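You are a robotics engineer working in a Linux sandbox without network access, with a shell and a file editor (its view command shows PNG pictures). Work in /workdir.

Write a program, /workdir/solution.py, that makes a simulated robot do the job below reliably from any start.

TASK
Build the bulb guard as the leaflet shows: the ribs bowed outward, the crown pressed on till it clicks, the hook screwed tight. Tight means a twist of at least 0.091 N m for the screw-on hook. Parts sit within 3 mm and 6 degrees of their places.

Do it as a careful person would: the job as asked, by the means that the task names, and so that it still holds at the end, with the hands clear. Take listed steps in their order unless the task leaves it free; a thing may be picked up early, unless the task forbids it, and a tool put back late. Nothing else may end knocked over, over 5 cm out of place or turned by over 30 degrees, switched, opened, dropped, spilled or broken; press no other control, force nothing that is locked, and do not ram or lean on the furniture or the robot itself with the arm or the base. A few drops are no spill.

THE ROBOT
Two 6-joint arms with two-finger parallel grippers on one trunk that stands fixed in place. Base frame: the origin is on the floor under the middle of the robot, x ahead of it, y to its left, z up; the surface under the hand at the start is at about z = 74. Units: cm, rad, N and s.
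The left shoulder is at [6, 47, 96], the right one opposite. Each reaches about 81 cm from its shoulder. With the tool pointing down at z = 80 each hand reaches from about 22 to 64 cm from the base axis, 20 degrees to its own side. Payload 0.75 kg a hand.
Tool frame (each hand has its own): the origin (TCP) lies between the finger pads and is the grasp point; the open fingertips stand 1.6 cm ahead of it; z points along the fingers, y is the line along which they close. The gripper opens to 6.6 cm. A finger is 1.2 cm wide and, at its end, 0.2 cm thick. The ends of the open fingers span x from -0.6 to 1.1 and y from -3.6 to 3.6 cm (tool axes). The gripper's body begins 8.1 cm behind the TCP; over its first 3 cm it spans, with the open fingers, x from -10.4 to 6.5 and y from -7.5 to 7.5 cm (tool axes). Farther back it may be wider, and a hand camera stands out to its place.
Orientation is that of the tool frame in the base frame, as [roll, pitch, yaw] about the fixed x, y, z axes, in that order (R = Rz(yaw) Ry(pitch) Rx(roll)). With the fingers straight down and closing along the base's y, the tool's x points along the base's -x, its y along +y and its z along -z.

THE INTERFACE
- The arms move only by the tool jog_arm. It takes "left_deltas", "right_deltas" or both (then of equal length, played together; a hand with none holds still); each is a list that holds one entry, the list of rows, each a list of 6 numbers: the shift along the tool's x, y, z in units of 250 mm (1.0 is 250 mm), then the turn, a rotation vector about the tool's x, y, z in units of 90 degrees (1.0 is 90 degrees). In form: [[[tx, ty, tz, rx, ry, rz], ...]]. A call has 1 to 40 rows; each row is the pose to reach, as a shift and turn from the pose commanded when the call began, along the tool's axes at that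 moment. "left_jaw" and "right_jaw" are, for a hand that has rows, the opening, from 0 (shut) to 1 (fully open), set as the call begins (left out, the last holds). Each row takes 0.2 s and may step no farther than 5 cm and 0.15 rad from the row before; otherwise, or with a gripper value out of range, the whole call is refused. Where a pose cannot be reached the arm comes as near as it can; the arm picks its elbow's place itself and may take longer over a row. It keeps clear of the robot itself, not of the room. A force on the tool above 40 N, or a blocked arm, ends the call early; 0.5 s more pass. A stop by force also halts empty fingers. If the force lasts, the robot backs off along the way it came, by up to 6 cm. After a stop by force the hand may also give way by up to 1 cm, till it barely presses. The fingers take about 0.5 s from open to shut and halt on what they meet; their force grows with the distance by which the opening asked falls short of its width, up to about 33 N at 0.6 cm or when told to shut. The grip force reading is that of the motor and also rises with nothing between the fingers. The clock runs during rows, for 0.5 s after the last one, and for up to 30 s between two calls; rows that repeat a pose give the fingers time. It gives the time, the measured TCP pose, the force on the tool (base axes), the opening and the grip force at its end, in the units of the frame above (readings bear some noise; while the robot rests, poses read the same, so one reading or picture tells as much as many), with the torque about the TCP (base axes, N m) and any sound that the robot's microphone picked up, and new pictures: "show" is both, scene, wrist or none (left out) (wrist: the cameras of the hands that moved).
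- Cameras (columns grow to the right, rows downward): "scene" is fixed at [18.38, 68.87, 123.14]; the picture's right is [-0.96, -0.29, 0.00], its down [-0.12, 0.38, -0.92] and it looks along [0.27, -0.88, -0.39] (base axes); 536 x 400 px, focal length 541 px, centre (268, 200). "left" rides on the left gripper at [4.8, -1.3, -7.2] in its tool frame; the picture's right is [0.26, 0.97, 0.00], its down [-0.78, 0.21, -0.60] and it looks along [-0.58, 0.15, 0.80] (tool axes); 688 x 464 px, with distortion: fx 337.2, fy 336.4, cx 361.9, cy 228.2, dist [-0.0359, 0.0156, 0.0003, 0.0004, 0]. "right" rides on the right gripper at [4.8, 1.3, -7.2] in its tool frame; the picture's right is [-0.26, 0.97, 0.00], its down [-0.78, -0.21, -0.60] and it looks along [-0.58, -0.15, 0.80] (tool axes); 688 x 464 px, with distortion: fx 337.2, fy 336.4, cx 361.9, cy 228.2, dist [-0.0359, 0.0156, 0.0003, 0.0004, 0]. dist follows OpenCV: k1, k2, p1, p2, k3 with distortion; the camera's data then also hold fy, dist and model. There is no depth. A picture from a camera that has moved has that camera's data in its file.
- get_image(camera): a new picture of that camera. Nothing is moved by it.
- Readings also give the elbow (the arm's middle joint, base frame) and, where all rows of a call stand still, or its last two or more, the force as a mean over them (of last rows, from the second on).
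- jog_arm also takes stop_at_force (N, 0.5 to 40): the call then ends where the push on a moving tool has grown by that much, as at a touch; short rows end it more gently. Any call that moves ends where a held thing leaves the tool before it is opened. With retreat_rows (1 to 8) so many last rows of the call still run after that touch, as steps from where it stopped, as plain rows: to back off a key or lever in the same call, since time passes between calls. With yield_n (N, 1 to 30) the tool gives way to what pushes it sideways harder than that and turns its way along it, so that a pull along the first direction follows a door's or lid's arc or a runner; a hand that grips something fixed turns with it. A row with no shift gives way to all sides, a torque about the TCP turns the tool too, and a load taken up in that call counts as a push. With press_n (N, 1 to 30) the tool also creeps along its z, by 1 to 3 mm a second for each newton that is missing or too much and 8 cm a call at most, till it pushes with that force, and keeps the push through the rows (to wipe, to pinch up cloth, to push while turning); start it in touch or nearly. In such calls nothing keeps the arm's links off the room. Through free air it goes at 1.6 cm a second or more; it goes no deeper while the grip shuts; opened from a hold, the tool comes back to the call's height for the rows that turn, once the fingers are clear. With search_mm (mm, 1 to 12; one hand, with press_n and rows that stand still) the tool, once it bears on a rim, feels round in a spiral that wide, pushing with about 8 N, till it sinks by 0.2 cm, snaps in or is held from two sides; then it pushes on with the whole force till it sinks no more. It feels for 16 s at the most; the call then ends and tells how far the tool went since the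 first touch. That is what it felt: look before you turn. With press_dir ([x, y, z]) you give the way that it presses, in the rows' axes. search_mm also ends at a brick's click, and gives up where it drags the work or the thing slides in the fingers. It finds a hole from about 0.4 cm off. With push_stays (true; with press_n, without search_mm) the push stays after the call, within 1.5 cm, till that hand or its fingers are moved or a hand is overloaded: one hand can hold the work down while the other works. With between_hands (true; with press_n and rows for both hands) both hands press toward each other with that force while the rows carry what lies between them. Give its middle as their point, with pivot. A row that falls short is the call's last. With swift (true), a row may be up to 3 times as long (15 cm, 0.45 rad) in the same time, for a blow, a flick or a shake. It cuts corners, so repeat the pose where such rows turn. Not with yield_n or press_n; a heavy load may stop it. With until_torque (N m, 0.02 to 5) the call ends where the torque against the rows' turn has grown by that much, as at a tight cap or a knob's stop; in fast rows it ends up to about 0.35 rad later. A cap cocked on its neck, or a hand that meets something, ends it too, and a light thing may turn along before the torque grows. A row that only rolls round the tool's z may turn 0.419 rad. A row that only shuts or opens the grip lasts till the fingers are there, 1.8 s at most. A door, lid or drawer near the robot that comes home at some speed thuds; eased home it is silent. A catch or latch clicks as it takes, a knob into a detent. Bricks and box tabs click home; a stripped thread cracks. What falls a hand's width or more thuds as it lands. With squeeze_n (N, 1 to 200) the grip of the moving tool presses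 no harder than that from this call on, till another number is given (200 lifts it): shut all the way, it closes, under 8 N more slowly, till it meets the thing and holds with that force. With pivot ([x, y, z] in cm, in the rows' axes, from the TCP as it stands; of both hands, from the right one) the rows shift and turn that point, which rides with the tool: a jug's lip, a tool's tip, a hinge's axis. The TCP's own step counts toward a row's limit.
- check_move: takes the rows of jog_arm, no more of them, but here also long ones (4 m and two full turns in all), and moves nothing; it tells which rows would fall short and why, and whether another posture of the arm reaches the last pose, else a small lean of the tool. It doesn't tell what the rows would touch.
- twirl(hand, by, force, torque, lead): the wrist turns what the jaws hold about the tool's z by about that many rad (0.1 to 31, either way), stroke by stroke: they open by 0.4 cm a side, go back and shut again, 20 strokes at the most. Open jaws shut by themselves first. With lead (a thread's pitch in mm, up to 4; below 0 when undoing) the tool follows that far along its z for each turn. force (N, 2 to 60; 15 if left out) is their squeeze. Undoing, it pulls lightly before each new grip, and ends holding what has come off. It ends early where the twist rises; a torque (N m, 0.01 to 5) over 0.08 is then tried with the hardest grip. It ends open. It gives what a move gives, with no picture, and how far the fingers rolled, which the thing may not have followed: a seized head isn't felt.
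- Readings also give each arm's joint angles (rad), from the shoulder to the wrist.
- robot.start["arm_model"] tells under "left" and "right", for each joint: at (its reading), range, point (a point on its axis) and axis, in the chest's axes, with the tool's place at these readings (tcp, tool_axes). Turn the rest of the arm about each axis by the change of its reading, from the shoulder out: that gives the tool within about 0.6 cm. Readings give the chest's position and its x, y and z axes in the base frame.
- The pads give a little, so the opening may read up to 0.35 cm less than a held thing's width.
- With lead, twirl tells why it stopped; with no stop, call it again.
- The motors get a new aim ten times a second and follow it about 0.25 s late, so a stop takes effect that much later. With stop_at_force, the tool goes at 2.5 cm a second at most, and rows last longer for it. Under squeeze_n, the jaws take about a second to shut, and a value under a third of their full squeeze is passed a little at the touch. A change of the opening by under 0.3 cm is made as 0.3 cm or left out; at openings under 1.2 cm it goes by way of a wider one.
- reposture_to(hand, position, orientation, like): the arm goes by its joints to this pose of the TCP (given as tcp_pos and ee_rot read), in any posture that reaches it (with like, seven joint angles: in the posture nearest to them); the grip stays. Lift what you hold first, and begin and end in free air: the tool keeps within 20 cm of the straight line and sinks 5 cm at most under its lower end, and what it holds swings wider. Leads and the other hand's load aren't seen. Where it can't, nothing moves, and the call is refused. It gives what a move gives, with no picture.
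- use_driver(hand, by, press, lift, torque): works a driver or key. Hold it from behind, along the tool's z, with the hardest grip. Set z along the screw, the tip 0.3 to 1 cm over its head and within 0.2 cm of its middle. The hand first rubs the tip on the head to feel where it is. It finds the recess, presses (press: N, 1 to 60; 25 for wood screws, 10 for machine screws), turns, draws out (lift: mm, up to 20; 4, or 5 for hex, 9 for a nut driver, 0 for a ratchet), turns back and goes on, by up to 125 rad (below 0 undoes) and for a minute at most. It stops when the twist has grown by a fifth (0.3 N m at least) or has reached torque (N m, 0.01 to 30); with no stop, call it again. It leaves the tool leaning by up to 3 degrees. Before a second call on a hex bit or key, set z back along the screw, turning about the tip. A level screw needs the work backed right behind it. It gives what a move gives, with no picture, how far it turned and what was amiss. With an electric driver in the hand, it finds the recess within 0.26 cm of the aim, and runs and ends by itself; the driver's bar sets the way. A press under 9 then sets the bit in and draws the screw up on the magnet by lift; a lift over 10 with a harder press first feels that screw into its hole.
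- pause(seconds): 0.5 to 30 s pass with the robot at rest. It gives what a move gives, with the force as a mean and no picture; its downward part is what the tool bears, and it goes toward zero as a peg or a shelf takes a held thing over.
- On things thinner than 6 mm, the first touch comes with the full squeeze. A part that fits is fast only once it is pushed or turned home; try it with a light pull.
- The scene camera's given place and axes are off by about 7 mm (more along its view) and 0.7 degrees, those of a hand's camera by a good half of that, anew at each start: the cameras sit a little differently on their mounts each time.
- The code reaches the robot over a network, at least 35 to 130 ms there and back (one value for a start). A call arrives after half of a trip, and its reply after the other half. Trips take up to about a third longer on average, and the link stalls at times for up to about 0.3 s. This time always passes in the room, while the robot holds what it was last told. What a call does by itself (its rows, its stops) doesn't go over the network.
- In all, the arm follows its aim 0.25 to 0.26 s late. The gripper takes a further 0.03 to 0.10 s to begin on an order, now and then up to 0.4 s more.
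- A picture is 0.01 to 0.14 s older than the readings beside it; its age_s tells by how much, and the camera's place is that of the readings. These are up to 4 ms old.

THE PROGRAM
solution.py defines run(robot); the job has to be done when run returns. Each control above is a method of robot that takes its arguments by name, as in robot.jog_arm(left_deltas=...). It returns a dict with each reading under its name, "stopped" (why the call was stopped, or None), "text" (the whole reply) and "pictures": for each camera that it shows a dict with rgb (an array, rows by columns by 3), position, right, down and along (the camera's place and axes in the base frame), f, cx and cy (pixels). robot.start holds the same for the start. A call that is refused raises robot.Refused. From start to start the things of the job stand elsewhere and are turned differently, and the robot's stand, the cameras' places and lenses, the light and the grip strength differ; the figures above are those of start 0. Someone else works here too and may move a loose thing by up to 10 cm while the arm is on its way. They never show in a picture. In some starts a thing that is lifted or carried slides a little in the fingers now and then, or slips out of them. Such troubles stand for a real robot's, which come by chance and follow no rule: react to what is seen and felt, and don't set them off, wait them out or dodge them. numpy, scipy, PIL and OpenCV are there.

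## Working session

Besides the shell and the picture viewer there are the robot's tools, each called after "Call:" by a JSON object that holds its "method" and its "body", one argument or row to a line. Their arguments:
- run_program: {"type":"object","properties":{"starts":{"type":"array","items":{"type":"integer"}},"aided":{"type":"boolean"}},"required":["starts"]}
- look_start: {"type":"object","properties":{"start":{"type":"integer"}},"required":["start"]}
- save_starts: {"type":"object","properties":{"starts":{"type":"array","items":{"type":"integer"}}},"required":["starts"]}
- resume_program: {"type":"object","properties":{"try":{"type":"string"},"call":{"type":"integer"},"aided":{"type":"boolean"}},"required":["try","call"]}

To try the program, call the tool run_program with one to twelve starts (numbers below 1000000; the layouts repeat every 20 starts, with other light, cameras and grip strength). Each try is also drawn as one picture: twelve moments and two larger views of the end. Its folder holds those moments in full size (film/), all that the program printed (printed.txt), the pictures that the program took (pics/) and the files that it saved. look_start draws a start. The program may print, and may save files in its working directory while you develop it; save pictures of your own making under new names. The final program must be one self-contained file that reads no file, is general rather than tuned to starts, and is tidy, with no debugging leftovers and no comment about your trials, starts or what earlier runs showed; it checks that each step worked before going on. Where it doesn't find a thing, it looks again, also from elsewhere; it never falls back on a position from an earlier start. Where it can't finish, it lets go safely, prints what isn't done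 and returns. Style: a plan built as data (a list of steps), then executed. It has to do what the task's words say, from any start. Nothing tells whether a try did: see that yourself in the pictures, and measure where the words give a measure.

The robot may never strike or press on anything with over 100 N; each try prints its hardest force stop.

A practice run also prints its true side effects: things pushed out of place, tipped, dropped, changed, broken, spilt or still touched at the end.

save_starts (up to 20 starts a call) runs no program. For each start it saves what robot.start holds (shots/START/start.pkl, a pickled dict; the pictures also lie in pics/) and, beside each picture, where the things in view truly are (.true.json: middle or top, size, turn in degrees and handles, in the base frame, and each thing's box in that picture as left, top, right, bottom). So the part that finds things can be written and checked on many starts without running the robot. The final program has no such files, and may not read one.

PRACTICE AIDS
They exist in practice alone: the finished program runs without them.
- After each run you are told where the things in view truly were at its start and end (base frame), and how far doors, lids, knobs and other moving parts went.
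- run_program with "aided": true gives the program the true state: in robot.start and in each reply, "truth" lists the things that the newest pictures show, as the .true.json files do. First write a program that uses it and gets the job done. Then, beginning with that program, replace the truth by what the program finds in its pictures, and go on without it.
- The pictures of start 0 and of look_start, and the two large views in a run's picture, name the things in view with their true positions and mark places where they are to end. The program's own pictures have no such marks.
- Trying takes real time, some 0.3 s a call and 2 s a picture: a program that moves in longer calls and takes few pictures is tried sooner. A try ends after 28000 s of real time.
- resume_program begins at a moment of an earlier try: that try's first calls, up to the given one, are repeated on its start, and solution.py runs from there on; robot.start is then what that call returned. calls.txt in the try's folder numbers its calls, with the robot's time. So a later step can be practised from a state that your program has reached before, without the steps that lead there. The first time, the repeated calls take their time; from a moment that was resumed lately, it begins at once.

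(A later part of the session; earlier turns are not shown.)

```bash
cd /workdir; cat src/c_belief.py src/d_arm.py
```

```text
# ---------------------------------------------------------------- what is known about arms and parts

HANDS = ("left", "right")
JOINTS = [0, 1, 3, 4, 5, 6]
WOBBLE = spread(0.15, 0.15, 0.25, 0.25)


class Chain:
    """An arm's kinematics."""

    def __init__(self, model, chest):
        self.zero, self.limits = np.array(model["at"])[JOINTS], np.array(model["range"])[JOINTS]
        self.points = np.array(model["point"])[JOINTS] + chest
        self.axes = np.array(model["axis"])[JOINTS]
        self.axes /= np.linalg.norm(self.axes, axis=1)[:, None]
        self.tool = pose(squared_up(model["tool_axes"]), np.add(model["tcp"], chest))
        self.reach = np.linalg.norm(self.points[[2, 4]] - self.points[[1, 2]], axis=1).sum()
        self.wrist = apply(inverse(self.tool), self.points[4])
        self.roll = np.eye(6)[5] * np.sign(self.axes[5] @ self.tool[:3, 2])

    def links(self, q):
        """The tool's pose, and each joint's axis and a point on it."""
        turn, at, axes, points = np.eye(3), np.zeros(3), [], []
        for axis, point, angle in zip(self.axes, self.points, q - self.zero):
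            axes.append(turn @ axis)
            points.append(turn @ point + at)
            turn = turn @ rotation(axis * angle)
            at = points[-1] - turn @ point
        return pose(turn, at) @ self.tool, np.array(axes), np.array(points)

    def forward(self, q):
        return self.links(q)[0]

    def solve(self, goal, q):
        """The joint angles near q that give this pose, and by how much they miss it."""
        scale = np.array([1, 1, 1, 20, 20, 20.0])
        for _ in range(30):
            tool, axes, points = self.links(q)
            turn = Rotation.from_matrix(goal[:3, :3] @ tool[:3, :3].T).as_rotvec()
            error = np.r_[goal[:3, 3] - tool[:3, 3], turn] * scale
            if np.linalg.norm(error) < 1e-3:
                break
            slope = np.c_[np.cross(axes, tool[:3, 3] - points), axes].T * scale[:, None]
            step = np.linalg.solve(slope.T @ slope + 0.05 * np.eye(6), slope.T @ error)
            q = q + step / max(1, np.abs(step).max() / 0.4)
            q = np.r_[np.clip(q, *self.limits.T)[:5], wrapped(q[5], 2 * np.pi)]
        return q, np.linalg.norm(error)


class Belief:
    """A tree of frames with one joint covariance (a Kalman filter).

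    "left joints" holds that arm's encoder offsets, "left" is its true tool frame and carries
    "left camera" and whatever the hand holds.
    """

    def __init__(self, chains):
        self.chains, self.angles, self.opening = chains, {}, {}
        self.parent, self.local, self.block, self.cov = {}, {}, {}, np.zeros((0, 0))
        self.missing = set()
        for hand in HANDS:
            self.put(hand + " joints", None, np.zeros(6), np.full(6, 2.5 * DEG))
            self.put(hand, hand + " joints", np.eye(4), WOBBLE)

    def put(self, name, parent, local, sigma):
        """Sets a frame afresh, forgetting what was known of it."""
        if name not in self.block:
            self.block[name] = slice(len(self.cov), len(self.cov) + 6)
            self.cov = np.pad(self.cov, (0, 6))
        block = self.block[name]
        self.parent[name], self.local[name] = parent, local
        self.cov[block], self.cov[:, block] = 0, 0
        self.loosen(name, sigma)
        self.missing.discard(name)

    def snapshot(self):
        return dict(self.parent), dict(self.local), dict(self.block), self.cov.copy(), set(self.missing)

    def restore(self, snapshot):
        self.parent, self.local, self.block, self.cov, self.missing = [part.copy() for part in snapshot]

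    def things(self):
        return [name for name in self.local if kind(name) in MESHES and name not in self.missing]

    def rides_on(self, name, carrier):
        return name is not None and (name == carrier or self.rides_on(self.parent[name], carrier))

    def loosen(self, name, sigma):
        """Allows for unseen motion; that of a held part is given at the fingertips, in the tool's axes."""
        held = kind(name) in MESHES and self.parent[name] in HANDS
        lever = adjoint(inverse(self.local[name]) @ shift(*TIP)) if held else np.eye(6)
        self.cov[self.block[name], self.block[name]] += lever @ np.diag(np.square(sigma)) @ lever.T

    def where(self, name, seen_from=None):
        if seen_from is not None:
            return inverse(self.where(seen_from)) @ self.where(name)
        if name is None:
            return np.eye(4)
        if name.endswith("joints"):
            return self.chains[kind(name)].forward(self.angles[kind(name)] + self.local[name])
        return self.where(self.parent[name]) @ self.local[name]

    def slope(self, name):
        """The frame's twist in the base frame for a change of each unknown."""
        if name is None:
            return np.zeros((6, len(self.cov)))
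        slope = self.slope(self.parent[name])
        if name.endswith("joints"):
            _, axes, points = self.chains[kind(name)].links(self.angles[kind(name)] + self.local[name])
            slope[:, self.block[name]] = np.c_[np.cross(points, axes), axes].T
        else:
            slope[:, self.block[name]] = adjoint(self.where(name))
        return slope

    def relative_slope(self, name, other):
        return adjoint(inverse(self.where(name))) @ (self.slope(name) - self.slope(other))

    def doubt(self, name, other):
        slope = self.relative_slope(name, other)
        return np.sqrt(np.abs(np.diag(slope @ self.cov @ slope.T)))

    def attach(self, name, parent, sigma):
        """From now on the frame moves with another parent."""
        change = np.eye(len(self.cov))
        change[self.block[name]] = self.relative_slope(name, parent)
        self.cov = change @ self.cov @ change.T
        self.local[name], self.parent[name] = self.where(name, parent), parent
        self.loosen(name, sigma)

    def moved(self, hand, angles):
        """New encoder readings: the part of the arm's error that depends on posture fades with travel."""
        travel = np.abs(angles - self.angles.get(hand, angles)) @ [1, 1, 1, 0.7, 0.7, 0.3]
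        self.angles[hand] = angles
        keep, block = np.exp(-travel / 0.6), self.block[hand]
        self.local[hand] = twist(untwist(self.local[hand]) * keep)
        self.cov[block] *= keep
        self.cov[:, block] *= keep
        self.loosen(hand, WOBBLE * np.sqrt(1 - keep**2))
        self.loosen(hand + " joints", np.full(6, 0.05 * DEG * np.sqrt(travel)))

    def step_from(self, origin, step):
        for name, block in self.block.items():
            self.local[name] = (origin[name] + step[block] if name.endswith("joints")
                                else origin[name] @ twist(step[block]))

    def insist(self, name, other, wanted, sigma):
        """Takes in that the frame has this pose in the other one; an infinite sigma leaves an axis free."""
        rows = np.isfinite(sigma)
        slope = self.relative_slope(name, other)[rows]
        error = untwist(inverse(self.where(name, other)) @ wanted)[rows]
        gain = self.cov @ slope.T @ np.linalg.inv(slope @ self.cov @ slope.T + np.diag(sigma[rows] ** 2))
        self.step_from(dict(self.local), gain @ error)
        self.cov = self.cov - gain @ slope @ self.cov

    def render(self, picture, without=()):
        view = inverse(self.where(picture.camera))
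        meshes = {name: MESHES[kind(name)] for name in self.things()}
        meshes.update({hand: finger_mesh(self.opening[hand]) for hand in HANDS})
        return Render(picture, {name: (mesh, view @ self.where(name))
                                for name, mesh in meshes.items() if name not in without})

    def outlines(self, picture, without=()):
        render = self.render(picture, without)
        other_hand = [hand for hand in HANDS if hand != kind(picture.camera)]
        found = {name: render.outline(name) for name in render.things if name not in other_hand}
        return {name: outline for name, outline in found.items() if len(outline["point"]) >= 6}

    def unhidden(self, picture, name):
        """How many outline samples the thing would have with nothing before it."""
        alone = Render(picture, {name: (MESHES[kind(name)], self.where(name, picture.camera))})
        return max(12, np.sum(~alone.outline(name)["plain"]))

    def pixel_slope(self, picture, name, outline):
        view = inverse(self.where(picture.camera))
        placed = view @ self.where(name)
        return picture.motion(outline, placed) @ adjoint(view) @ (self.slope(name) - self.slope(picture.camera))

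    def align(self, picture, names, without, span):
        """A rough first step: shifts these things' outlines together onto their paints."""
        outlines = {name: o for name, o in self.outlines(picture, without).items() if name in names}
        if not outlines:
            return np.zeros(len(self.cov))
        offset = picture.best_shift(outlines.values(), span)
        slope = np.vstack([self.pixel_slope(picture, name, o) for name, o in outlines.items()])
        wanted = np.concatenate([o["normal"] @ offset for o in outlines.values()])
        worth = 3 / len(wanted)
        return self.cov @ np.linalg.solve(np.eye(len(self.cov)) + worth * slope.T @ slope @ self.cov,
                                          worth * slope.T @ wanted)

    def fit(self, pictures, without=(), rough=()):
        """Lays the models' edges on the pictures' edges.

        Returns for each thing in view the share of its outline that was found, and the outline's length.
        """
        origin, step, unit = dict(self.local), np.zeros(len(self.cov)), np.eye(len(self.cov))
        for picture, (names, span) in itertools.product(pictures, rough):
            step += self.align(picture, names, without, span)
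            self.step_from(origin, step)
        widest = {}
        for narrowing in (1.0, 0.65, 0.4, 0.22, 0.0, 0.0):
            if narrowing and widest and max(widest.values()) * narrowing < 2.5:
                continue
            evidence = []
            for picture in pictures:
                for name, outline in self.outlines(picture, without).items():
                    if (picture, name) not in widest:
                        slope = self.pixel_slope(picture, name, outline)
                        widest[picture, name] = np.clip(3.5 * np.sqrt(((slope @ self.cov) * slope).sum(1).max()), 4, 16)
                    reach = max(2, round(widest[picture, name] * narrowing))
                    picture.seek(outline, reach)
                    evidence.append((picture, name, outline, reach, self.pixel_slope(picture, name, outline)))
            for tightening in (2, 3, 5):
                information, pull = np.zeros_like(unit), np.zeros(len(unit))
                for picture, name, outline, reach, slope in evidence:
                    scale = max(reach / tightening, 0.5)
                    misfit = outline["misfit"] = picture.misfit(outline, self.where(name, picture.camera))
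                    weight = 0.5 * outline["weight"] / (1 + (misfit / scale) ** 2 / 2) ** 2 / max(scale, 1) ** 2
                    weight *= min(1, np.sqrt(100 / len(weight)))
                    information += slope.T @ (slope * weight[:, None])
                    pull -= slope.T @ (weight * misfit)
                cov = np.linalg.solve(unit + self.cov @ information, self.cov)
                step = cov @ (pull + information @ step)
                self.step_from(origin, step)
        self.cov = (cov + cov.T) / 2
        tally = {}
        for picture, name, outline, _, _ in evidence:
            depth = apply(self.where(name, picture.camera), outline["point"])[:, 2]
            found = (np.abs(outline["misfit"]) < 1.0 + 6 / depth) & (outline["weight"] > 0.15)
            tally[name] = np.r_[tally.get(name, []), found[~outline["plain"]]]
        return {name: (found.mean(), len(found)) for name, found in tally.items() if len(found)}

    def scan(self, picture, name, stances, xs, ys):
        """Tries the thing in each stance all over a grid in its parent's frame; returns the best poses."""
        paint, inside, outside = PROBES[kind(name)]
        view = self.where(self.parent[name], picture.camera)
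        known = self.render(picture, without=[n for n in self.local if self.rides_on(n, name)])
        owners = [k for k, n in enumerate(known.things) if n != "board"]
        clear = np.pad(~np.isin(known.owner, owners)[known.faces][1:-1, 1:-1], 1).astype(np.float32)
        mask = cv2.GaussianBlur(picture.masks[paint], (0, 0), 1.0) * clear
        spots = np.array([(x, y, 0) for x in xs for y in ys])
        offsets = (spots @ view[:3, :3].T).astype(np.float32)[:, None]
        scores = []
        for stance in stances:
            inner, outer = [picture.pixels(apply(view @ stance, p).astype(np.float32) + offsets)
                            for p in (inside, outside.reshape(-1, 3))]
            around = sample(mask, outer).reshape(len(spots), 2, -1).min(1) + 1 - sample(clear, outer[:, :len(inside)])
            scores.append((sample(mask, inner) * (1 - np.minimum(around, 1))).mean(1))
        scores, best = np.array(scores), []
        for _ in range(3):
            stance, spot = np.unravel_index(scores.argmax(), scores.shape)
            best.append((scores[stance, spot], shift(*spots[spot]) @ stances[stance]))
            scores[:, np.linalg.norm(spots - spots[spot], axis=1) < 2.5] = 0
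        return best
# ---------------------------------------------------------------- moving an arm

# How far each motor's aim has to lead its joint before the joint follows, going up and going down.
LEAD = {1: np.array([3, -1, -1, 2, 8, 3]) * 1e-3, -1: np.array([-3, -36, -13, -2, -7, -3]) * 1e-3}
LEARNING = np.array([0.6, 0.7, 0.4, 0.5, 0.4, 0.5])
FULL_OPENING = 6.6
POSTURES = np.array([[0.8, 0.6, 1.5, turn, 1.3, 0.0] for turn in (1.3, -1.3)])


class Trouble(Exception):
    """A step did not go as planned."""


class Arm:
    """Moves one arm by its joints, leading each of them by its own friction and sag."""

    def __init__(self, cell, hand):
        self.cell, self.belief, self.hand = cell, cell.belief, hand
        self.chain, self.camera = cell.belief.chains[hand], hand + " camera"
        self.lead = {way: lead.copy() for way, lead in LEAD.items()}
        self.aim = self.angles.copy()

    @property
    def angles(self):
        return self.belief.angles[self.hand]

    @property
    def opening(self):
        return self.belief.opening[self.hand]

    @property
    def tool(self):
        return self.belief.where(self.hand)

    def joints_for(self, goal, near=None):
        """The encoder angles that put the true tool at the goal, or None where it is out of reach."""
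        if self.spare(goal) < 0.1:
            return None
        offsets = self.belief.local[self.hand + " joints"]
        for seed in [self.angles, *POSTURES] if near is None else [near]:
            q, miss = self.chain.solve(goal @ inverse(self.belief.local[self.hand]), seed + offsets)
            if miss < 0.02 and self.room(q - offsets) > 0:
                return q - offsets
        return None

    def room(self, q):
        """How much reach is left (cm), or the like for the joint that is nearest to its end."""
        points = self.chain.links(q)[2]
        stretch = self.chain.reach - np.linalg.norm(points[4] - points[1])
        ends = np.minimum(q - self.chain.limits[:, 0], self.chain.limits[:, 1] - q)
        return min(np.sign(q[2] - 0.2) * stretch - 0.33, 10 * (ends.min() - 0.06), 10 * (q[4] - 0.15))

    def spare(self, tool):
        """How much farther than this pose the arm reaches."""
        return self.chain.reach - np.linalg.norm(apply(tool, self.chain.wrist) - self.chain.points[1])

    def tool_at(self, q):
        return self.chain.forward(q + self.belief.local[self.hand + " joints"]) @ self.belief.local[self.hand]

    def send(self, aims, opening=None, **options):
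        origin = inverse(self.chain.forward(self.aim))
        rows = [(untwist(origin @ self.chain.forward(q)) / [25, 25, 25, *[np.pi / 2] * 3]).tolist() for q in aims]
        options[self.hand + "_deltas"] = [rows]
        if opening is not None:
            options[self.hand + "_jaw"] = float(np.clip(opening / FULL_OPENING, 0, 1))
        reply = self.cell.call("jog_arm", **options)
        self.aim = aims[-1]
        if reply["stopped"] or "press_n" in options:
            self.aim = self.angles.copy()
        elif "short by" in reply["text"]:
            self.reposture(self.angles)
            raise Trouble(f"the {self.hand} arm fell short of its way")
        return reply

    def follow(self, path, pace=2.0, free=True, least=3e-4, **options):
        """Runs through these joint angles; in free air it also learns each joint's lead."""
        aims, last, middle = [self.aim], self.angles, (self.lead[1] + self.lead[-1]) / 2
        for q in path:
            way = np.sign(q - last) * (np.abs(q - last) > least)
            lead = np.where(way > 0, self.lead[1], np.where(way < 0, self.lead[-1], middle))
            q = np.where(way != 0, q, last)
            for aim, longest in ((last + 0.85 * lead + 0.15 * middle, 4.0), (q + lead, pace))[len(aims) > 1:]:
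                step = untwist(inverse(self.chain.forward(aims[-1])) @ self.chain.forward(aim))
                count = max(np.linalg.norm(step[:3]) / longest, np.abs(aim - aims[-1]).sum() / 0.14, 1e-6)
                aims += list(np.linspace(aims[-1], aim, int(np.ceil(count)) + 1)[1:])
            last = q
        for first in range(1, len(aims), 40):
            reply = self.send(aims[first:first + 40], **options)
            if reply["stopped"]:
                raise Trouble(f"the {self.hand} arm was stopped: {reply['stopped']}")
        if free:
            for sign, lead in self.lead.items():
                learnt = np.clip(self.aim - self.angles, LEAD[sign] - 0.035, LEAD[sign] + 0.035)
                lead[way == sign] += LEARNING[way == sign] * (learnt - lead)[way == sign]
        return reply

    def line_to(self, goal, spacing=1.5):
        """Joint angles along the straight way from here to the goal."""
        here, path = self.tool, [self.angles]
        step = untwist(inverse(here) @ goal)
        count = int(max(np.linalg.norm(step[:3]) / spacing, np.linalg.norm(step[3:]) / 0.15)) + 1
        for t in np.arange(1, count + 1) / count:
            path.append(self.joints_for(between(here, goal, t), path[-1]))
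            if path[-1] is None:
                raise Trouble(f"the {self.hand} arm cannot reach {np.round(goal[:3, 3])}")
        return path[1:]

    def move(self, goal, **options):
        return self.follow(self.line_to(goal), **options)

    def nudge(self, point, target, **options):
        """Moves a point of the tool a short way to a target with the three big joints alone."""
        at = apply(self.tool, point)
        _, axes, points = self.chain.links(self.angles + self.belief.local[self.hand + " joints"])
        step = np.linalg.solve(np.cross(axes, at - points)[:3].T, target - at)
        return self.follow([self.angles + np.r_[step, 0, 0, 0]], **options)

    def settle(self, point, target, within=0.1, tries=3):
        for _ in range(tries):
            if np.linalg.norm(target - apply(self.tool, point)) > within:
                self.nudge(point, target, pace=0.5)

    def grip(self, opening, rows=3, **options):
        """Sets the jaws (cm) while the joints rest in the middle of their friction."""
        rest = self.angles + (self.lead[1] + self.lead[-1]) / 2
        return self.send([rest] * rows, opening, **options)

    def roll(self, by, step, **options):
        """Turns the hand about its own axis, by so much in each row."""
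        turns = np.linspace(0, by, int(abs(by) / step) + 2)[1:]
        return self.send([self.aim + turn * self.chain.roll for turn in turns], **options)

    def press(self, force, roll=0.0):
        """Pushes straight down, rolling the hand meanwhile, and then takes the push off."""
        aims = [self.aim + turn * self.chain.roll for turn in np.linspace(0, roll, 10 + int(5 * abs(roll)))]
        self.send(aims, press_n=force, press_dir=(-self.tool[2, :3]).tolist())
        self.reposture(self.angles)

    def reposture(self, q):
        """Goes to these angles by an absolute order, which also makes the motors' aim known again."""
        aim = q + (self.lead[1] + self.lead[-1]) / 2
        goal = self.chain.forward(aim)
        self.cell.call("reposture_to", hand=self.hand, position=goal[:3, 3].tolist(),
                       orientation=Rotation.from_matrix(goal[:3, :3]).as_euler("xyz").tolist(),
                       like=np.insert(aim, 2, 0).tolist())
        self.aim = aim


def upright(at, yaw=0.0, lean=0.0, toward=None):
    """A tool pose that points down; its tip is swung by lean toward an azimuth (by default the yaw)."""
    toward = yaw if toward is None else toward
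    swing = about("z", toward) @ about("y", -lean) @ about("z", yaw - toward)
    return shift(*at) @ swing @ pose(DOWN)
```

```bash
cd /workdir; cat src/e_cell.py src/f_hands.py
```

```text
# ---------------------------------------------------------------- the robot in its cell


FOUND, ABSENT = 0.6, 0.45  # shares of a thing's outline
NUDGED = spread(0.6, yaw=6)
SLIDING = np.array([0.2, 0.02, 0.3, 0.5 * DEG, 5 * DEG, 1 * DEG])
TURNS = {"collar": (0, 20, 40), "hook": range(0, 180, 30)}
LEAFLET = np.array(list(itertools.product([0], np.arange(-36, 37, 2.0), np.arange(0, 29, 2.0))))
LEAFLET[:, 0] = 18.5 + 0.4 * LEAFLET[:, 2]
STAND = np.vstack([list(itertools.product([12, 15, 18], np.arange(-40, 41, 2.0), [78, 81, 83.5]))]
                  + [circle(11.5, z, 30) + (6, y, 0) for y in (47, -47) for z in range(84, 101, 4)])
HAND_BOXES = np.array([[[-4.0, -7.5, -16], [4.0, 7.5, -8.1]], [[-10.4, -3.5, -16], [6.5, 3.5, -8.1]],
                       [[3.0, -3.3, -10], [6.8, 3.3, -6.5]], [[-4.0, -4.0, -24], [4.0, 4.0, -16]]])
HAND_CLOUD = np.vstack([list(itertools.product(*np.linspace(low, high, 6).T)) for low, high in HAND_BOXES]
                       + [finger_mesh(FULL_OPENING).cloud[::6]])
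LEVERS = np.array([40, 40, 30, 15, 20, 5])
DETOURS = [((0, 0, 0), ())] + sorted(
    (((out * np.cos(a), out * np.sin(a), up), stations) for up in (0, 3, 7, 12, 18) for out in (0, 4, 8, 14)
     for a in np.arange(8 if out else 1) * np.pi / 4 for stations in ((0.5,), (0, 1), (0,), (1,))
     if up or out), key=lambda detour: np.linalg.norm(np.multiply(detour[0], (1.5, 1.5, 1))))


def agreement(seen):
    """How well the things other than the fingers were found, on the whole."""
    shares = np.array([(share, np.sqrt(count)) for name, (share, count) in seen.items() if name not in HANDS])
    return np.average(shares[:, 0], weights=shares[:, 1]) if len(shares) else 0.0


class Obstacles:
    def __init__(self, points, floor, load):
        self.points, self.floor, self.load = points, floor, load
        self.tree = cKDTree(points)

    def for_body(self, tool):
        points = apply(inverse(tool), self.points)[:, None]
        outside = np.maximum(np.maximum(HAND_BOXES[:, 0] - points, points - HAND_BOXES[:, 1]), 0)
        return min(np.sqrt((outside**2).sum(2).min()), apply(tool, HAND_CLOUD[:648])[:, 2].min() - self.floor)

    def for_fingers(self, tool, opening):
        x, y, z = apply(inverse(tool), self.points).T
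        back, across = np.clip(TIP[2] - z, 0, 7), np.abs(y) - opening / 2
        outside = [np.maximum(-0.14 - 0.355 * back - x, x - 0.86 - 0.196 * back),
                   np.maximum(0.08 * back - across, across - 0.2 - 0.42 * back), np.maximum(z - TIP[2], -8.1 - z)]
        return np.linalg.norm(np.maximum(outside, 0), axis=0).min()

    def clearance(self, tool, opening):
        load = apply(tool, np.vstack([self.load, TIP]))
        return min(self.for_body(tool), self.for_fingers(tool, opening), self.tree.query(load)[0].min(),
                   load[:, 2].min() - self.floor)


class Cell:
    def __init__(self, robot):
        self.robot, start = robot, robot.start
        self.belief = Belief({hand: Chain(start["arm_model"][hand], start["chest position"]) for hand in HANDS})
        self.read(start)
        self.arms = {hand: Arm(self, hand) for hand in HANDS}
        self.mounts, self.restlessness, self.pictures, self.seen, self.heard = {}, {}, [], {}, ""
        for hand in HANDS:
            camera = Picture(start["pictures"][hand], hand + " camera")
            self.mounts[hand] = inverse(self.belief.where(hand)) @ camera.read
            self.belief.put(hand + " camera", hand, self.mounts[hand], spread(0.3, 0.4, 0.4, 0.4))

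    def read(self, reply):
        self.reply = reply
        for hand, chain in self.belief.chains.items():
            tool = pose(Rotation.from_euler("xyz", reply[hand + "_ee_rot"]).as_matrix(), reply[hand + "_tcp_pos"])
            self.belief.moved(hand, chain.solve(tool, np.array(reply[hand + "_joint angles"])[JOINTS])[0])
            self.belief.opening[hand] = reply[hand + "_grip_width"]

    def call(self, control, **arguments):
        reply = getattr(self.robot, control)(**arguments)
        self.heard += str(reply.get("heard") or "")
        if "left_tcp_pos" in reply:
            self.read(reply)
        return reply

    def picture(self, camera):
        picture = Picture(self.call("get_image", camera=camera)["pictures"][camera], camera + " camera")
        if camera in HANDS:
            tool = picture.read @ inverse(self.mounts[camera])
            self.belief.moved(camera, self.belief.chains[camera].solve(tool, self.belief.angles[camera])[0])
        return picture

    def look(self, *cameras):
        """Updates the belief from new pictures; returns for each thing in view whether it is as believed."""
        self.pictures = [self.picture(camera) for camera in cameras]
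        belief = self.belief
        for name in belief.things():
            belief.loosen(name, self.restlessness.get(name, spread()))
        before = belief.snapshot()
        seen = belief.fit(self.pictures)
        if agreement(seen) < 0.8:
            plain = belief.snapshot()
            belief.restore(before)
            standing = [name for name in belief.things() if belief.rides_on(name, "board")]
            again = belief.fit(self.pictures, rough=[(standing, 40)])
            if agreement(again) > agreement(seen):
                seen = again
            else:
                belief.restore(plain)
        astray = [name for name, (share, count) in seen.items() if share < FOUND and count >= 12]
        if astray:
            belief.restore(before)
            seen.update(belief.fit(self.pictures, without=astray))
            for name in astray:
                if belief.parent[name] not in astray and name not in ("board", "holders", *HANDS):
                    seen.update(self.trace(name))
        self.seen = seen
        return {name: share > ABSENT for name, (share, count) in seen.items() if count >= 12}

    def trace(self, name):
        """Looks for a part near where it was believed: nudged where it stands, or turned in the fingers."""
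        belief = self.belief
        before = belief.snapshot()
        family = [n for n in belief.things() if belief.rides_on(n, name)]
        for scale, span in ((0.4, 10), (1, 24), (2, 50)):
            belief.loosen(name, scale * (SLIDING if belief.parent[name] in HANDS else NUDGED))
            seen = belief.fit(self.pictures, rough=[(family, span)])
            if seen.get(name, (0, 0))[0] > FOUND + 0.1:
                return {n: seen[n] for n in family if n in seen}
            belief.restore(before)
        return {}

    def which(self, name, parent, poses, sigma):
        """Which of these poses the newest pictures show a part in, if any; the belief then holds it."""
        belief = self.belief
        before = belief.snapshot()
        best = (FOUND, None, before)
        family = [other for other in belief.things() if belief.rides_on(other, name)] + [name]
        for number, local in enumerate(poses):
            belief.put(name, parent, local, sigma)
            share = agreement({other: found for other, found in belief.fit(self.pictures).items() if other in family})
            if share > best[0]:
                best = (share, number, belief.snapshot())
            belief.restore(before)
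        belief.restore(best[2])
        return best[1]

    def spot(self, name):
        """Searches the newest picture for a part that stands anywhere on the board."""
        belief, picture = self.belief, self.pictures[0]
        belief.put(name, "board", np.eye(4), spread())
        belief.missing.add(name)
        before = belief.snapshot()
        grid = [np.arange(-half, half, 0.4) for half in BOARD_HALF]
        for score, place in belief.scan(picture, name, [np.eye(4)], *grid):
            best = (0.8, None)
            for yaw in TURNS.get(name, [0]) if score > 0.5 else []:
                belief.put(name, "board", place @ about("z", yaw), spread(0.5, yaw=15 * (name in TURNS)))
                share, count = belief.fit([picture], rough=[([name], 10)]).get(name, (0, 0))
                if share > best[0] and count >= 0.6 * belief.unhidden(picture, name):
                    best = (share, belief.snapshot())
                belief.restore(before)
            if best[1]:
                belief.restore(best[1])
                return True
        return False

    def obstacles(self, hand, ignore=()):
        belief = self.belief
        names = [name for name in belief.things() if name != "board" and name not in ignore]
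        held = [name for name in names if belief.rides_on(name, hand)]
        points = [apply(belief.where(name), MESHES[kind(name)].cloud) for name in names if name not in held]
        points += [apply(belief.where("board"), LEAFLET), STAND]
        points += [apply(belief.where(other), HAND_CLOUD) for other in HANDS if other not in (hand, *ignore)]
        load = [apply(belief.where(name, hand), MESHES[kind(name)].cloud[::2]) for name in held]
        return Obstacles(np.vstack(points), belief.where("board")[2, 3], np.vstack(load + [np.zeros((0, 3))]))

    def travel(self, hand, goal, opening=None, pace=2.5):
        """Takes a hand through free air, around whatever stands in the way."""
        arm, room = self.arms[hand], self.obstacles(hand)
        start, end = arm.angles, arm.joints_for(goal)
        if end is None:
            raise Trouble(f"the {hand} arm cannot reach {np.round(goal[:3, 3])}")
        width = max(arm.opening, opening or 0)
        tight = np.array([0.85 * room.clearance(arm.tool_at(q), width) for q in (start, end)])
        best = (0.0, None)
        for offset, stations in DETOURS:
            guesses = [start + t * (end - start) for t in stations]
            way = [start] + [arm.joints_for(shift(*offset) @ arm.tool_at(q), q) for q in guesses] + [end]
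            if any(q is None for q in way):
                continue
            share = np.inf
            for q in np.vstack([np.linspace(a, b, int(np.abs(b - a) @ LEVERS) + 2)[1:] for a, b in zip(way, way[1:])]):
                wanted = np.clip((tight + 0.2 * np.abs(q - [start, end]) @ LEVERS).min(), 0.05, 2.5)
                share = min(share, room.clearance(arm.tool_at(q), width) / wanted)
                if share <= best[0]:
                    break
            else:
                best = (share, way[1:])
            if best[0] >= 1:
                break
        if best[0] < 0.5:
            raise Trouble(f"the {hand} hand has no free way to {np.round(goal[:3, 3])}")
        return arm.follow(best[1], pace=pace, opening=opening)
# ---------------------------------------------------------------- handling parts

SIDE = {"left": 1, "right": -1}
OTHER = {"left": "right", "right": "left"}
LOOSE = ("collar", "crown", "hoop", "bush", "hook")
RIBS = [f"rib {k + 1}" for k in range(6)]
IN_HAND = np.array([0.01, 0.003, 0.02, 0.05 * DEG, 0.05 * DEG, 0.1 * DEG])
RADIUS = {"collar": 3.9, "bush": 2.5, "hoop": 5.9, "crown": 4.3, "hook": 1.7}
KEEP_AWAY = {"bush": 7.5, "hoop": 13.0, "crown": 14.5, "hook": 14.0}  # from where the guard is built


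class NoGrip(Trouble):
    """No hand can take a part in a way that suits its goal."""


def pinch(at, yaw, lean=0.0):
    """The tool pose with the fingertips at this point, leaning about the line along which they close."""
    return upright(at, yaw, lean) @ shift(*-TIP)


def grips(at, every, yaws=(0,)):
    """Tool poses all around a part, each with its lean."""
    return [(about("z", turn) @ shift(z=0.008 * abs(lean)) @ pinch(at, yaw, lean), abs(lean))
            for turn in range(0, 360, every) for yaw in yaws for lean in (0, 8, -8, 16, -16, 26, -26)]


def turned(place, every):
    return [place @ about("z", turn) for turn in range(0, 360, every)]


def flat(local):
    return shift(*local[:2, 3]) @ about("z", heading(local))


# For each kind of part: the grip's width, how far the fingers open for it, and the grips in its frame.
RIB_GRIP = pinch((0.75, 0, 11.2), 0)
GRASP = {"collar": (1.8, 3.6, grips((3.0, 0, 0.45), 30, (90, -90))),
         "bush": (4.05, 5.8, grips((0, 0, 1.8), 30)),
         "rib": (1.0, 3.0, [(RIB_GRIP, 0)]),
         "hoop": (0.4, 2.4, grips((5.74, 0, 0.8), 60, (90, -90))),
         "crown": (2.38, 4.2, grips((0, 0, 1.45), 30)),
         "hook": (2.55, 4.6, grips((-0.24, 0, 0.38), 180))}


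class Handler(Cell):
    """Finds parts, picks them up and sets them down."""

    site = np.eye(4)

    def rest(self, hand):
        goal = upright((26, 28 * SIDE[hand], self.belief.where("board")[2, 3] + 27), -25 * SIDE[hand])
        if not self.load(hand) and np.linalg.norm(self.arms[hand].tool[:3, 3] - goal[:3, 3]) > 4:
            self.travel(hand, goal)

    def view(self, hand, target, distance, steeps=(80, 65, 50), sides=(0, 30, -30, 60, -60)):
        """Brings a hand's camera to where it sees this point ahead of its fingertips."""
        arm, room = self.arms[hand], self.obstacles(hand)
        aim = self.mounts[hand] @ about("x", 17)
        outward = np.arctan2(*(target - arm.chain.points[0])[1::-1]) / DEG
        for steep, side in itertools.product(steeps, sides):
            camera = shift(*target) @ about("z", outward + side - 90) @ about("x", -90 - steep) @ shift(z=-distance)
            goal = camera @ about("z", 180) @ inverse(aim)
            if room.clearance(goal, FULL_OPENING) > 3 and arm.joints_for(goal) is not None:
                return self.travel(hand, goal, FULL_OPENING)
        raise Trouble(f"the {hand} camera cannot see {np.round(target)}")

    def holder(self, name):
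        return self.belief.parent[name] if self.belief.parent[name] in HANDS else None

    def load(self, hand):
        return next((name for name in self.belief.things() if self.holder(name) == hand), None)

    def find(self, name):
        """Looks for a part, first where it was last known and then all along the board."""
        belief = self.belief
        x, y = np.clip(belief.where(name, "board")[:2, 3], (-8, -30), (8, 30))
        for x, y in [(x, y)] + sorted(itertools.product((-5, 5), (-26, -9, 9, 26)), key=lambda spot: abs(spot[1] - y)):
            target = apply(belief.where("board"), (x, y, 0))
            hand = max(HANDS, key=lambda hand: SIDE[hand] * target[1] - 100 * bool(self.load(hand)))
            self.rest(OTHER[hand])
            self.view(hand, target, 30, steeps=(80, 65, 50, 35))
            self.look(hand)
            if self.spot(name):
                return
        raise Trouble(f"the {name} is nowhere to be seen")

    def recover(self):
        """Gets the hands clear and finds again what has gone astray."""
        belief = self.belief
        for arm in sorted(self.arms.values(), key=lambda arm: -arm.tool[2, 3]):
            name = self.load(arm.hand)
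            if name and arm.opening < 0.5 * GRASP[kind(name)][0]:
                belief.put(name, "board", flat(belief.where(name, "board")), spread())
                belief.missing.add(name)
                self.restlessness.pop(name)
            if not self.load(arm.hand):
                arm.grip(arm.opening + 1.0)
            for _ in range(3):
                back = arm.tool @ shift(z=-2) if not self.load(arm.hand) else shift(z=1.5) @ arm.tool
                if self.obstacles(arm.hand).clearance(arm.tool, arm.opening) < 1.2 and arm.spare(back) > 0.6:
                    arm.move(back, pace=0.7)
        for name in sorted(belief.missing):
            self.find(name)

    def best_grip(self, hand, name, candidates, goals):
        """The worth, grip and goal that best suit both the part where it is and the part at that goal."""
        arm, room, here = self.arms[hand], self.obstacles(hand, [name, OTHER[hand]]), self.belief.where(name)

        def worth(tool):
            if arm.spare(shift(z=2.5) @ tool) < 0.3:
                return -np.inf
            body = min(room.for_body(shift(z=z) @ tool) for z in (0, 3))
            fingers = room.for_fingers(tool, GRASP[kind(name)][1])
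            q = arm.joints_for(shift(z=2.5) @ tool) if body > 0.8 and fingers > 0.15 else None
            if q is None:
                return -np.inf
            return min(body, 4) + 3 * min(fingers, 1) + min(arm.room(q), 2.5) - 0.3 * abs(q[5])

        ranked = sorted(((worth(here @ grip) - lean / 8, k) for k, (grip, lean) in enumerate(candidates)))
        best = (-np.inf, None, None)
        for at_start, k in ranked[::-1]:
            if at_start + 8.5 <= best[0] or np.isinf(at_start):
                break
            for goal in goals:
                total = at_start + worth(goal @ candidates[k][0])
                if total > best[0]:
                    best = (total, candidates[k][0], goal)
        return best

    def take(self, name, goals, most_lean=90):
        """Picks a part up with the hand and grip that suit one of its goals best; returns hand and goal."""
        belief, hand = self.belief, self.holder(name)
        if hand:
            options = {hand: self.best_grip(hand, name, [(belief.where(hand, name), 0)], goals)}
        else:
            candidates = [(grip, lean) for grip, lean in GRASP[kind(name)][2] if lean <= most_lean]
            options = {hand: self.best_grip(hand, name, candidates, goals) for hand in HANDS}
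        hand = max(options, key=lambda hand: options[hand][0])
        _, grip, goal = options[hand]
        if grip is None:
            raise NoGrip(f"no hand has a grip on the {name}")
        if not self.holder(name):
            self.rest(OTHER[hand])
            self.pick(hand, name, grip)
        return hand, goal

    def fetch(self, name, goals, most_lean=90):
        """Takes a part; one that lies awkwardly is first set down at a better place."""
        try:
            return self.take(name, goals, most_lean)
        except NoGrip:
            self.park(name)
            return self.take(name, goals, most_lean)

    def pick(self, hand, name, grip):
        arm, belief = self.arms[hand], self.belief
        width, opening, _ = GRASP[kind(name)]
        hover = max(z for z in (2.5, 4.0, 6.0) if z == 2.5 or arm.spare(shift(z=z) @ belief.where(name) @ grip) > 1)
        for height in (hover, 2.4, 0.0):
            goal = shift(z=height) @ belief.where(name) @ grip
            if height == hover:
                self.travel(hand, goal, opening)
            else:
                arm.move(goal, pace=1.0)
                arm.settle(TIP, apply(goal, TIP), 0.15)
            if not self.look(hand).get(name, height == 0):
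                belief.missing.add(name)
                raise Trouble(f"the {name} is not where it was")
        arm.settle(TIP, apply(belief.where(name) @ grip, TIP), 0.15)
        arm.grip(0.0, rows=5)
        if abs(arm.opening - width + 0.12) > 0.25:
            raise Trouble(f"the {hand} hand did not get the {name} (opening {arm.opening} cm)")
        belief.attach(name, hand, np.array([0.1, 0.2, 0.05, 2 * DEG, 1 * DEG, 2 * DEG]))
        self.restlessness[name] = IN_HAND
        arm.move(shift(z=2.5) @ arm.tool, pace=0.7)
        self.look(hand)

    def origin(self, name):
        """Where a held part's origin is in the tool's frame."""
        return self.belief.where(name, self.holder(name))[:3, 3]

    def bring(self, name, place, heights, cameras=()):
        """Brings a held part to these heights over its place, looking at each of them."""
        hand = self.holder(name)
        arm = self.arms[hand]
        for height in heights:
            goal = shift(z=height) @ place() @ self.belief.where(hand, name)
            if height == heights[0]:
                self.travel(hand, goal)
            else:
                arm.move(goal, pace=1.0)
                arm.settle(self.origin(name), place()[:3, 3] + [0, 0, height])
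            if not self.look(hand, *cameras).get(name, True):
                raise Trouble(f"the {name} has shifted in the fingers")

    def sink(self, name, place, depth, attempts):
        """Touches a held part down lightly around its opening till it slides in by this depth."""
        hand, bias = self.holder(name), np.zeros(2)
        arm, belief = self.arms[hand], self.belief

        def offset():
            return (inverse(place()) @ belief.where(name))[:3, 3]

        for attempt in attempts:
            foot, reached = self.origin(name), depth
            x, y = 0.025 * np.sqrt(attempt) * np.array([np.cos(2.4 * attempt), np.sin(2.4 * attempt)]) - bias
            arm.move(place() @ shift(x, y, depth + 0.4) @ belief.where(hand, name), pace=0.5, free=False)
            arm.settle(foot, apply(place(), (x, y, depth + 0.3)))
            while reached > -0.1:
                arm.nudge(foot, apply(place(), (x, y, max(reached - 0.35, -0.2))), pace=0.2, free=False)
                if offset()[2] > reached - 0.15:
                    break
                reached, (x, y) = offset()[2], (x, y) if offset()[2] > depth - 0.3 else (0, 0)
            bias += 0.35 * (np.clip(offset()[:2] - (x, y), -0.3, 0.3) - bias)
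            self.look(hand)
            if offset()[2] < 0.25:
                return True
        return False

    def let_go(self, name, parent, local, sigma, opening, rise):
        """Opens the hand on a part that now rests at this pose, draws back and looks at it."""
        hand = self.holder(name)
        arm = self.arms[hand]
        arm.grip(opening)
        self.restlessness.pop(name)
        self.belief.put(name, parent, local, sigma)
        arm.move(shift(z=rise) @ arm.tool, pace=1.0)
        return self.look(hand).get(name, False)

    def put_down(self, name, goal):
        """Stands a held part on the board."""
        arm, belief = self.arms[self.holder(name)], self.belief
        place = inverse(belief.where("board")) @ goal
        self.bring(name, lambda: belief.where("board") @ place, (2.4, 0.6))
        arm.nudge(self.origin(name), apply(belief.where("board") @ place, (0, 0, -0.2)), pace=0.3, free=False)
        width = GRASP[name][0]
        if not self.let_go(name, "board", flat(belief.where(name, "board")), spread(0.15, yaw=2), width + 1.5, 3.5):
            belief.missing.add(name)
            raise Trouble(f"the {name} is not where it was set down")

    def park(self, name):
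        """Moves a part to a free place on the board where a hand takes it easily."""
        belief = self.belief
        board, here = belief.where("board"), belief.where(name, "board")[:2, 3]
        others = np.vstack([apply(belief.where(other, "board"), MESHES[kind(other)].cloud)
                            for other in belief.things() if other not in (name, "board")])
        low, tall = cKDTree(others[:, :2]), cKDTree(np.vstack([others[others[:, 2] > 8, :2], [[99, 99]]]))

        def worth(spot):
            reach = max(arm.spare(board @ upright((*spot, 9))) for arm in self.arms.values())
            margins = (low.query(spot)[0] - RADIUS[name] - 2, tall.query(spot)[0] - 8, reach - 1.5,
                       np.linalg.norm(spot - self.site[:2, 3]) - KEEP_AWAY[name], 1.5)
            return min(margins) - 0.03 * np.linalg.norm(spot - here)

        spots = itertools.product(*[np.arange(RADIUS[name] + 2 - half, half - RADIUS[name] - 2) for half in BOARD_HALF])
        spot = max(np.array(list(spots)), key=worth)
        self.put_down(name, self.take(name, turned(board @ shift(*spot), 30))[1])
```

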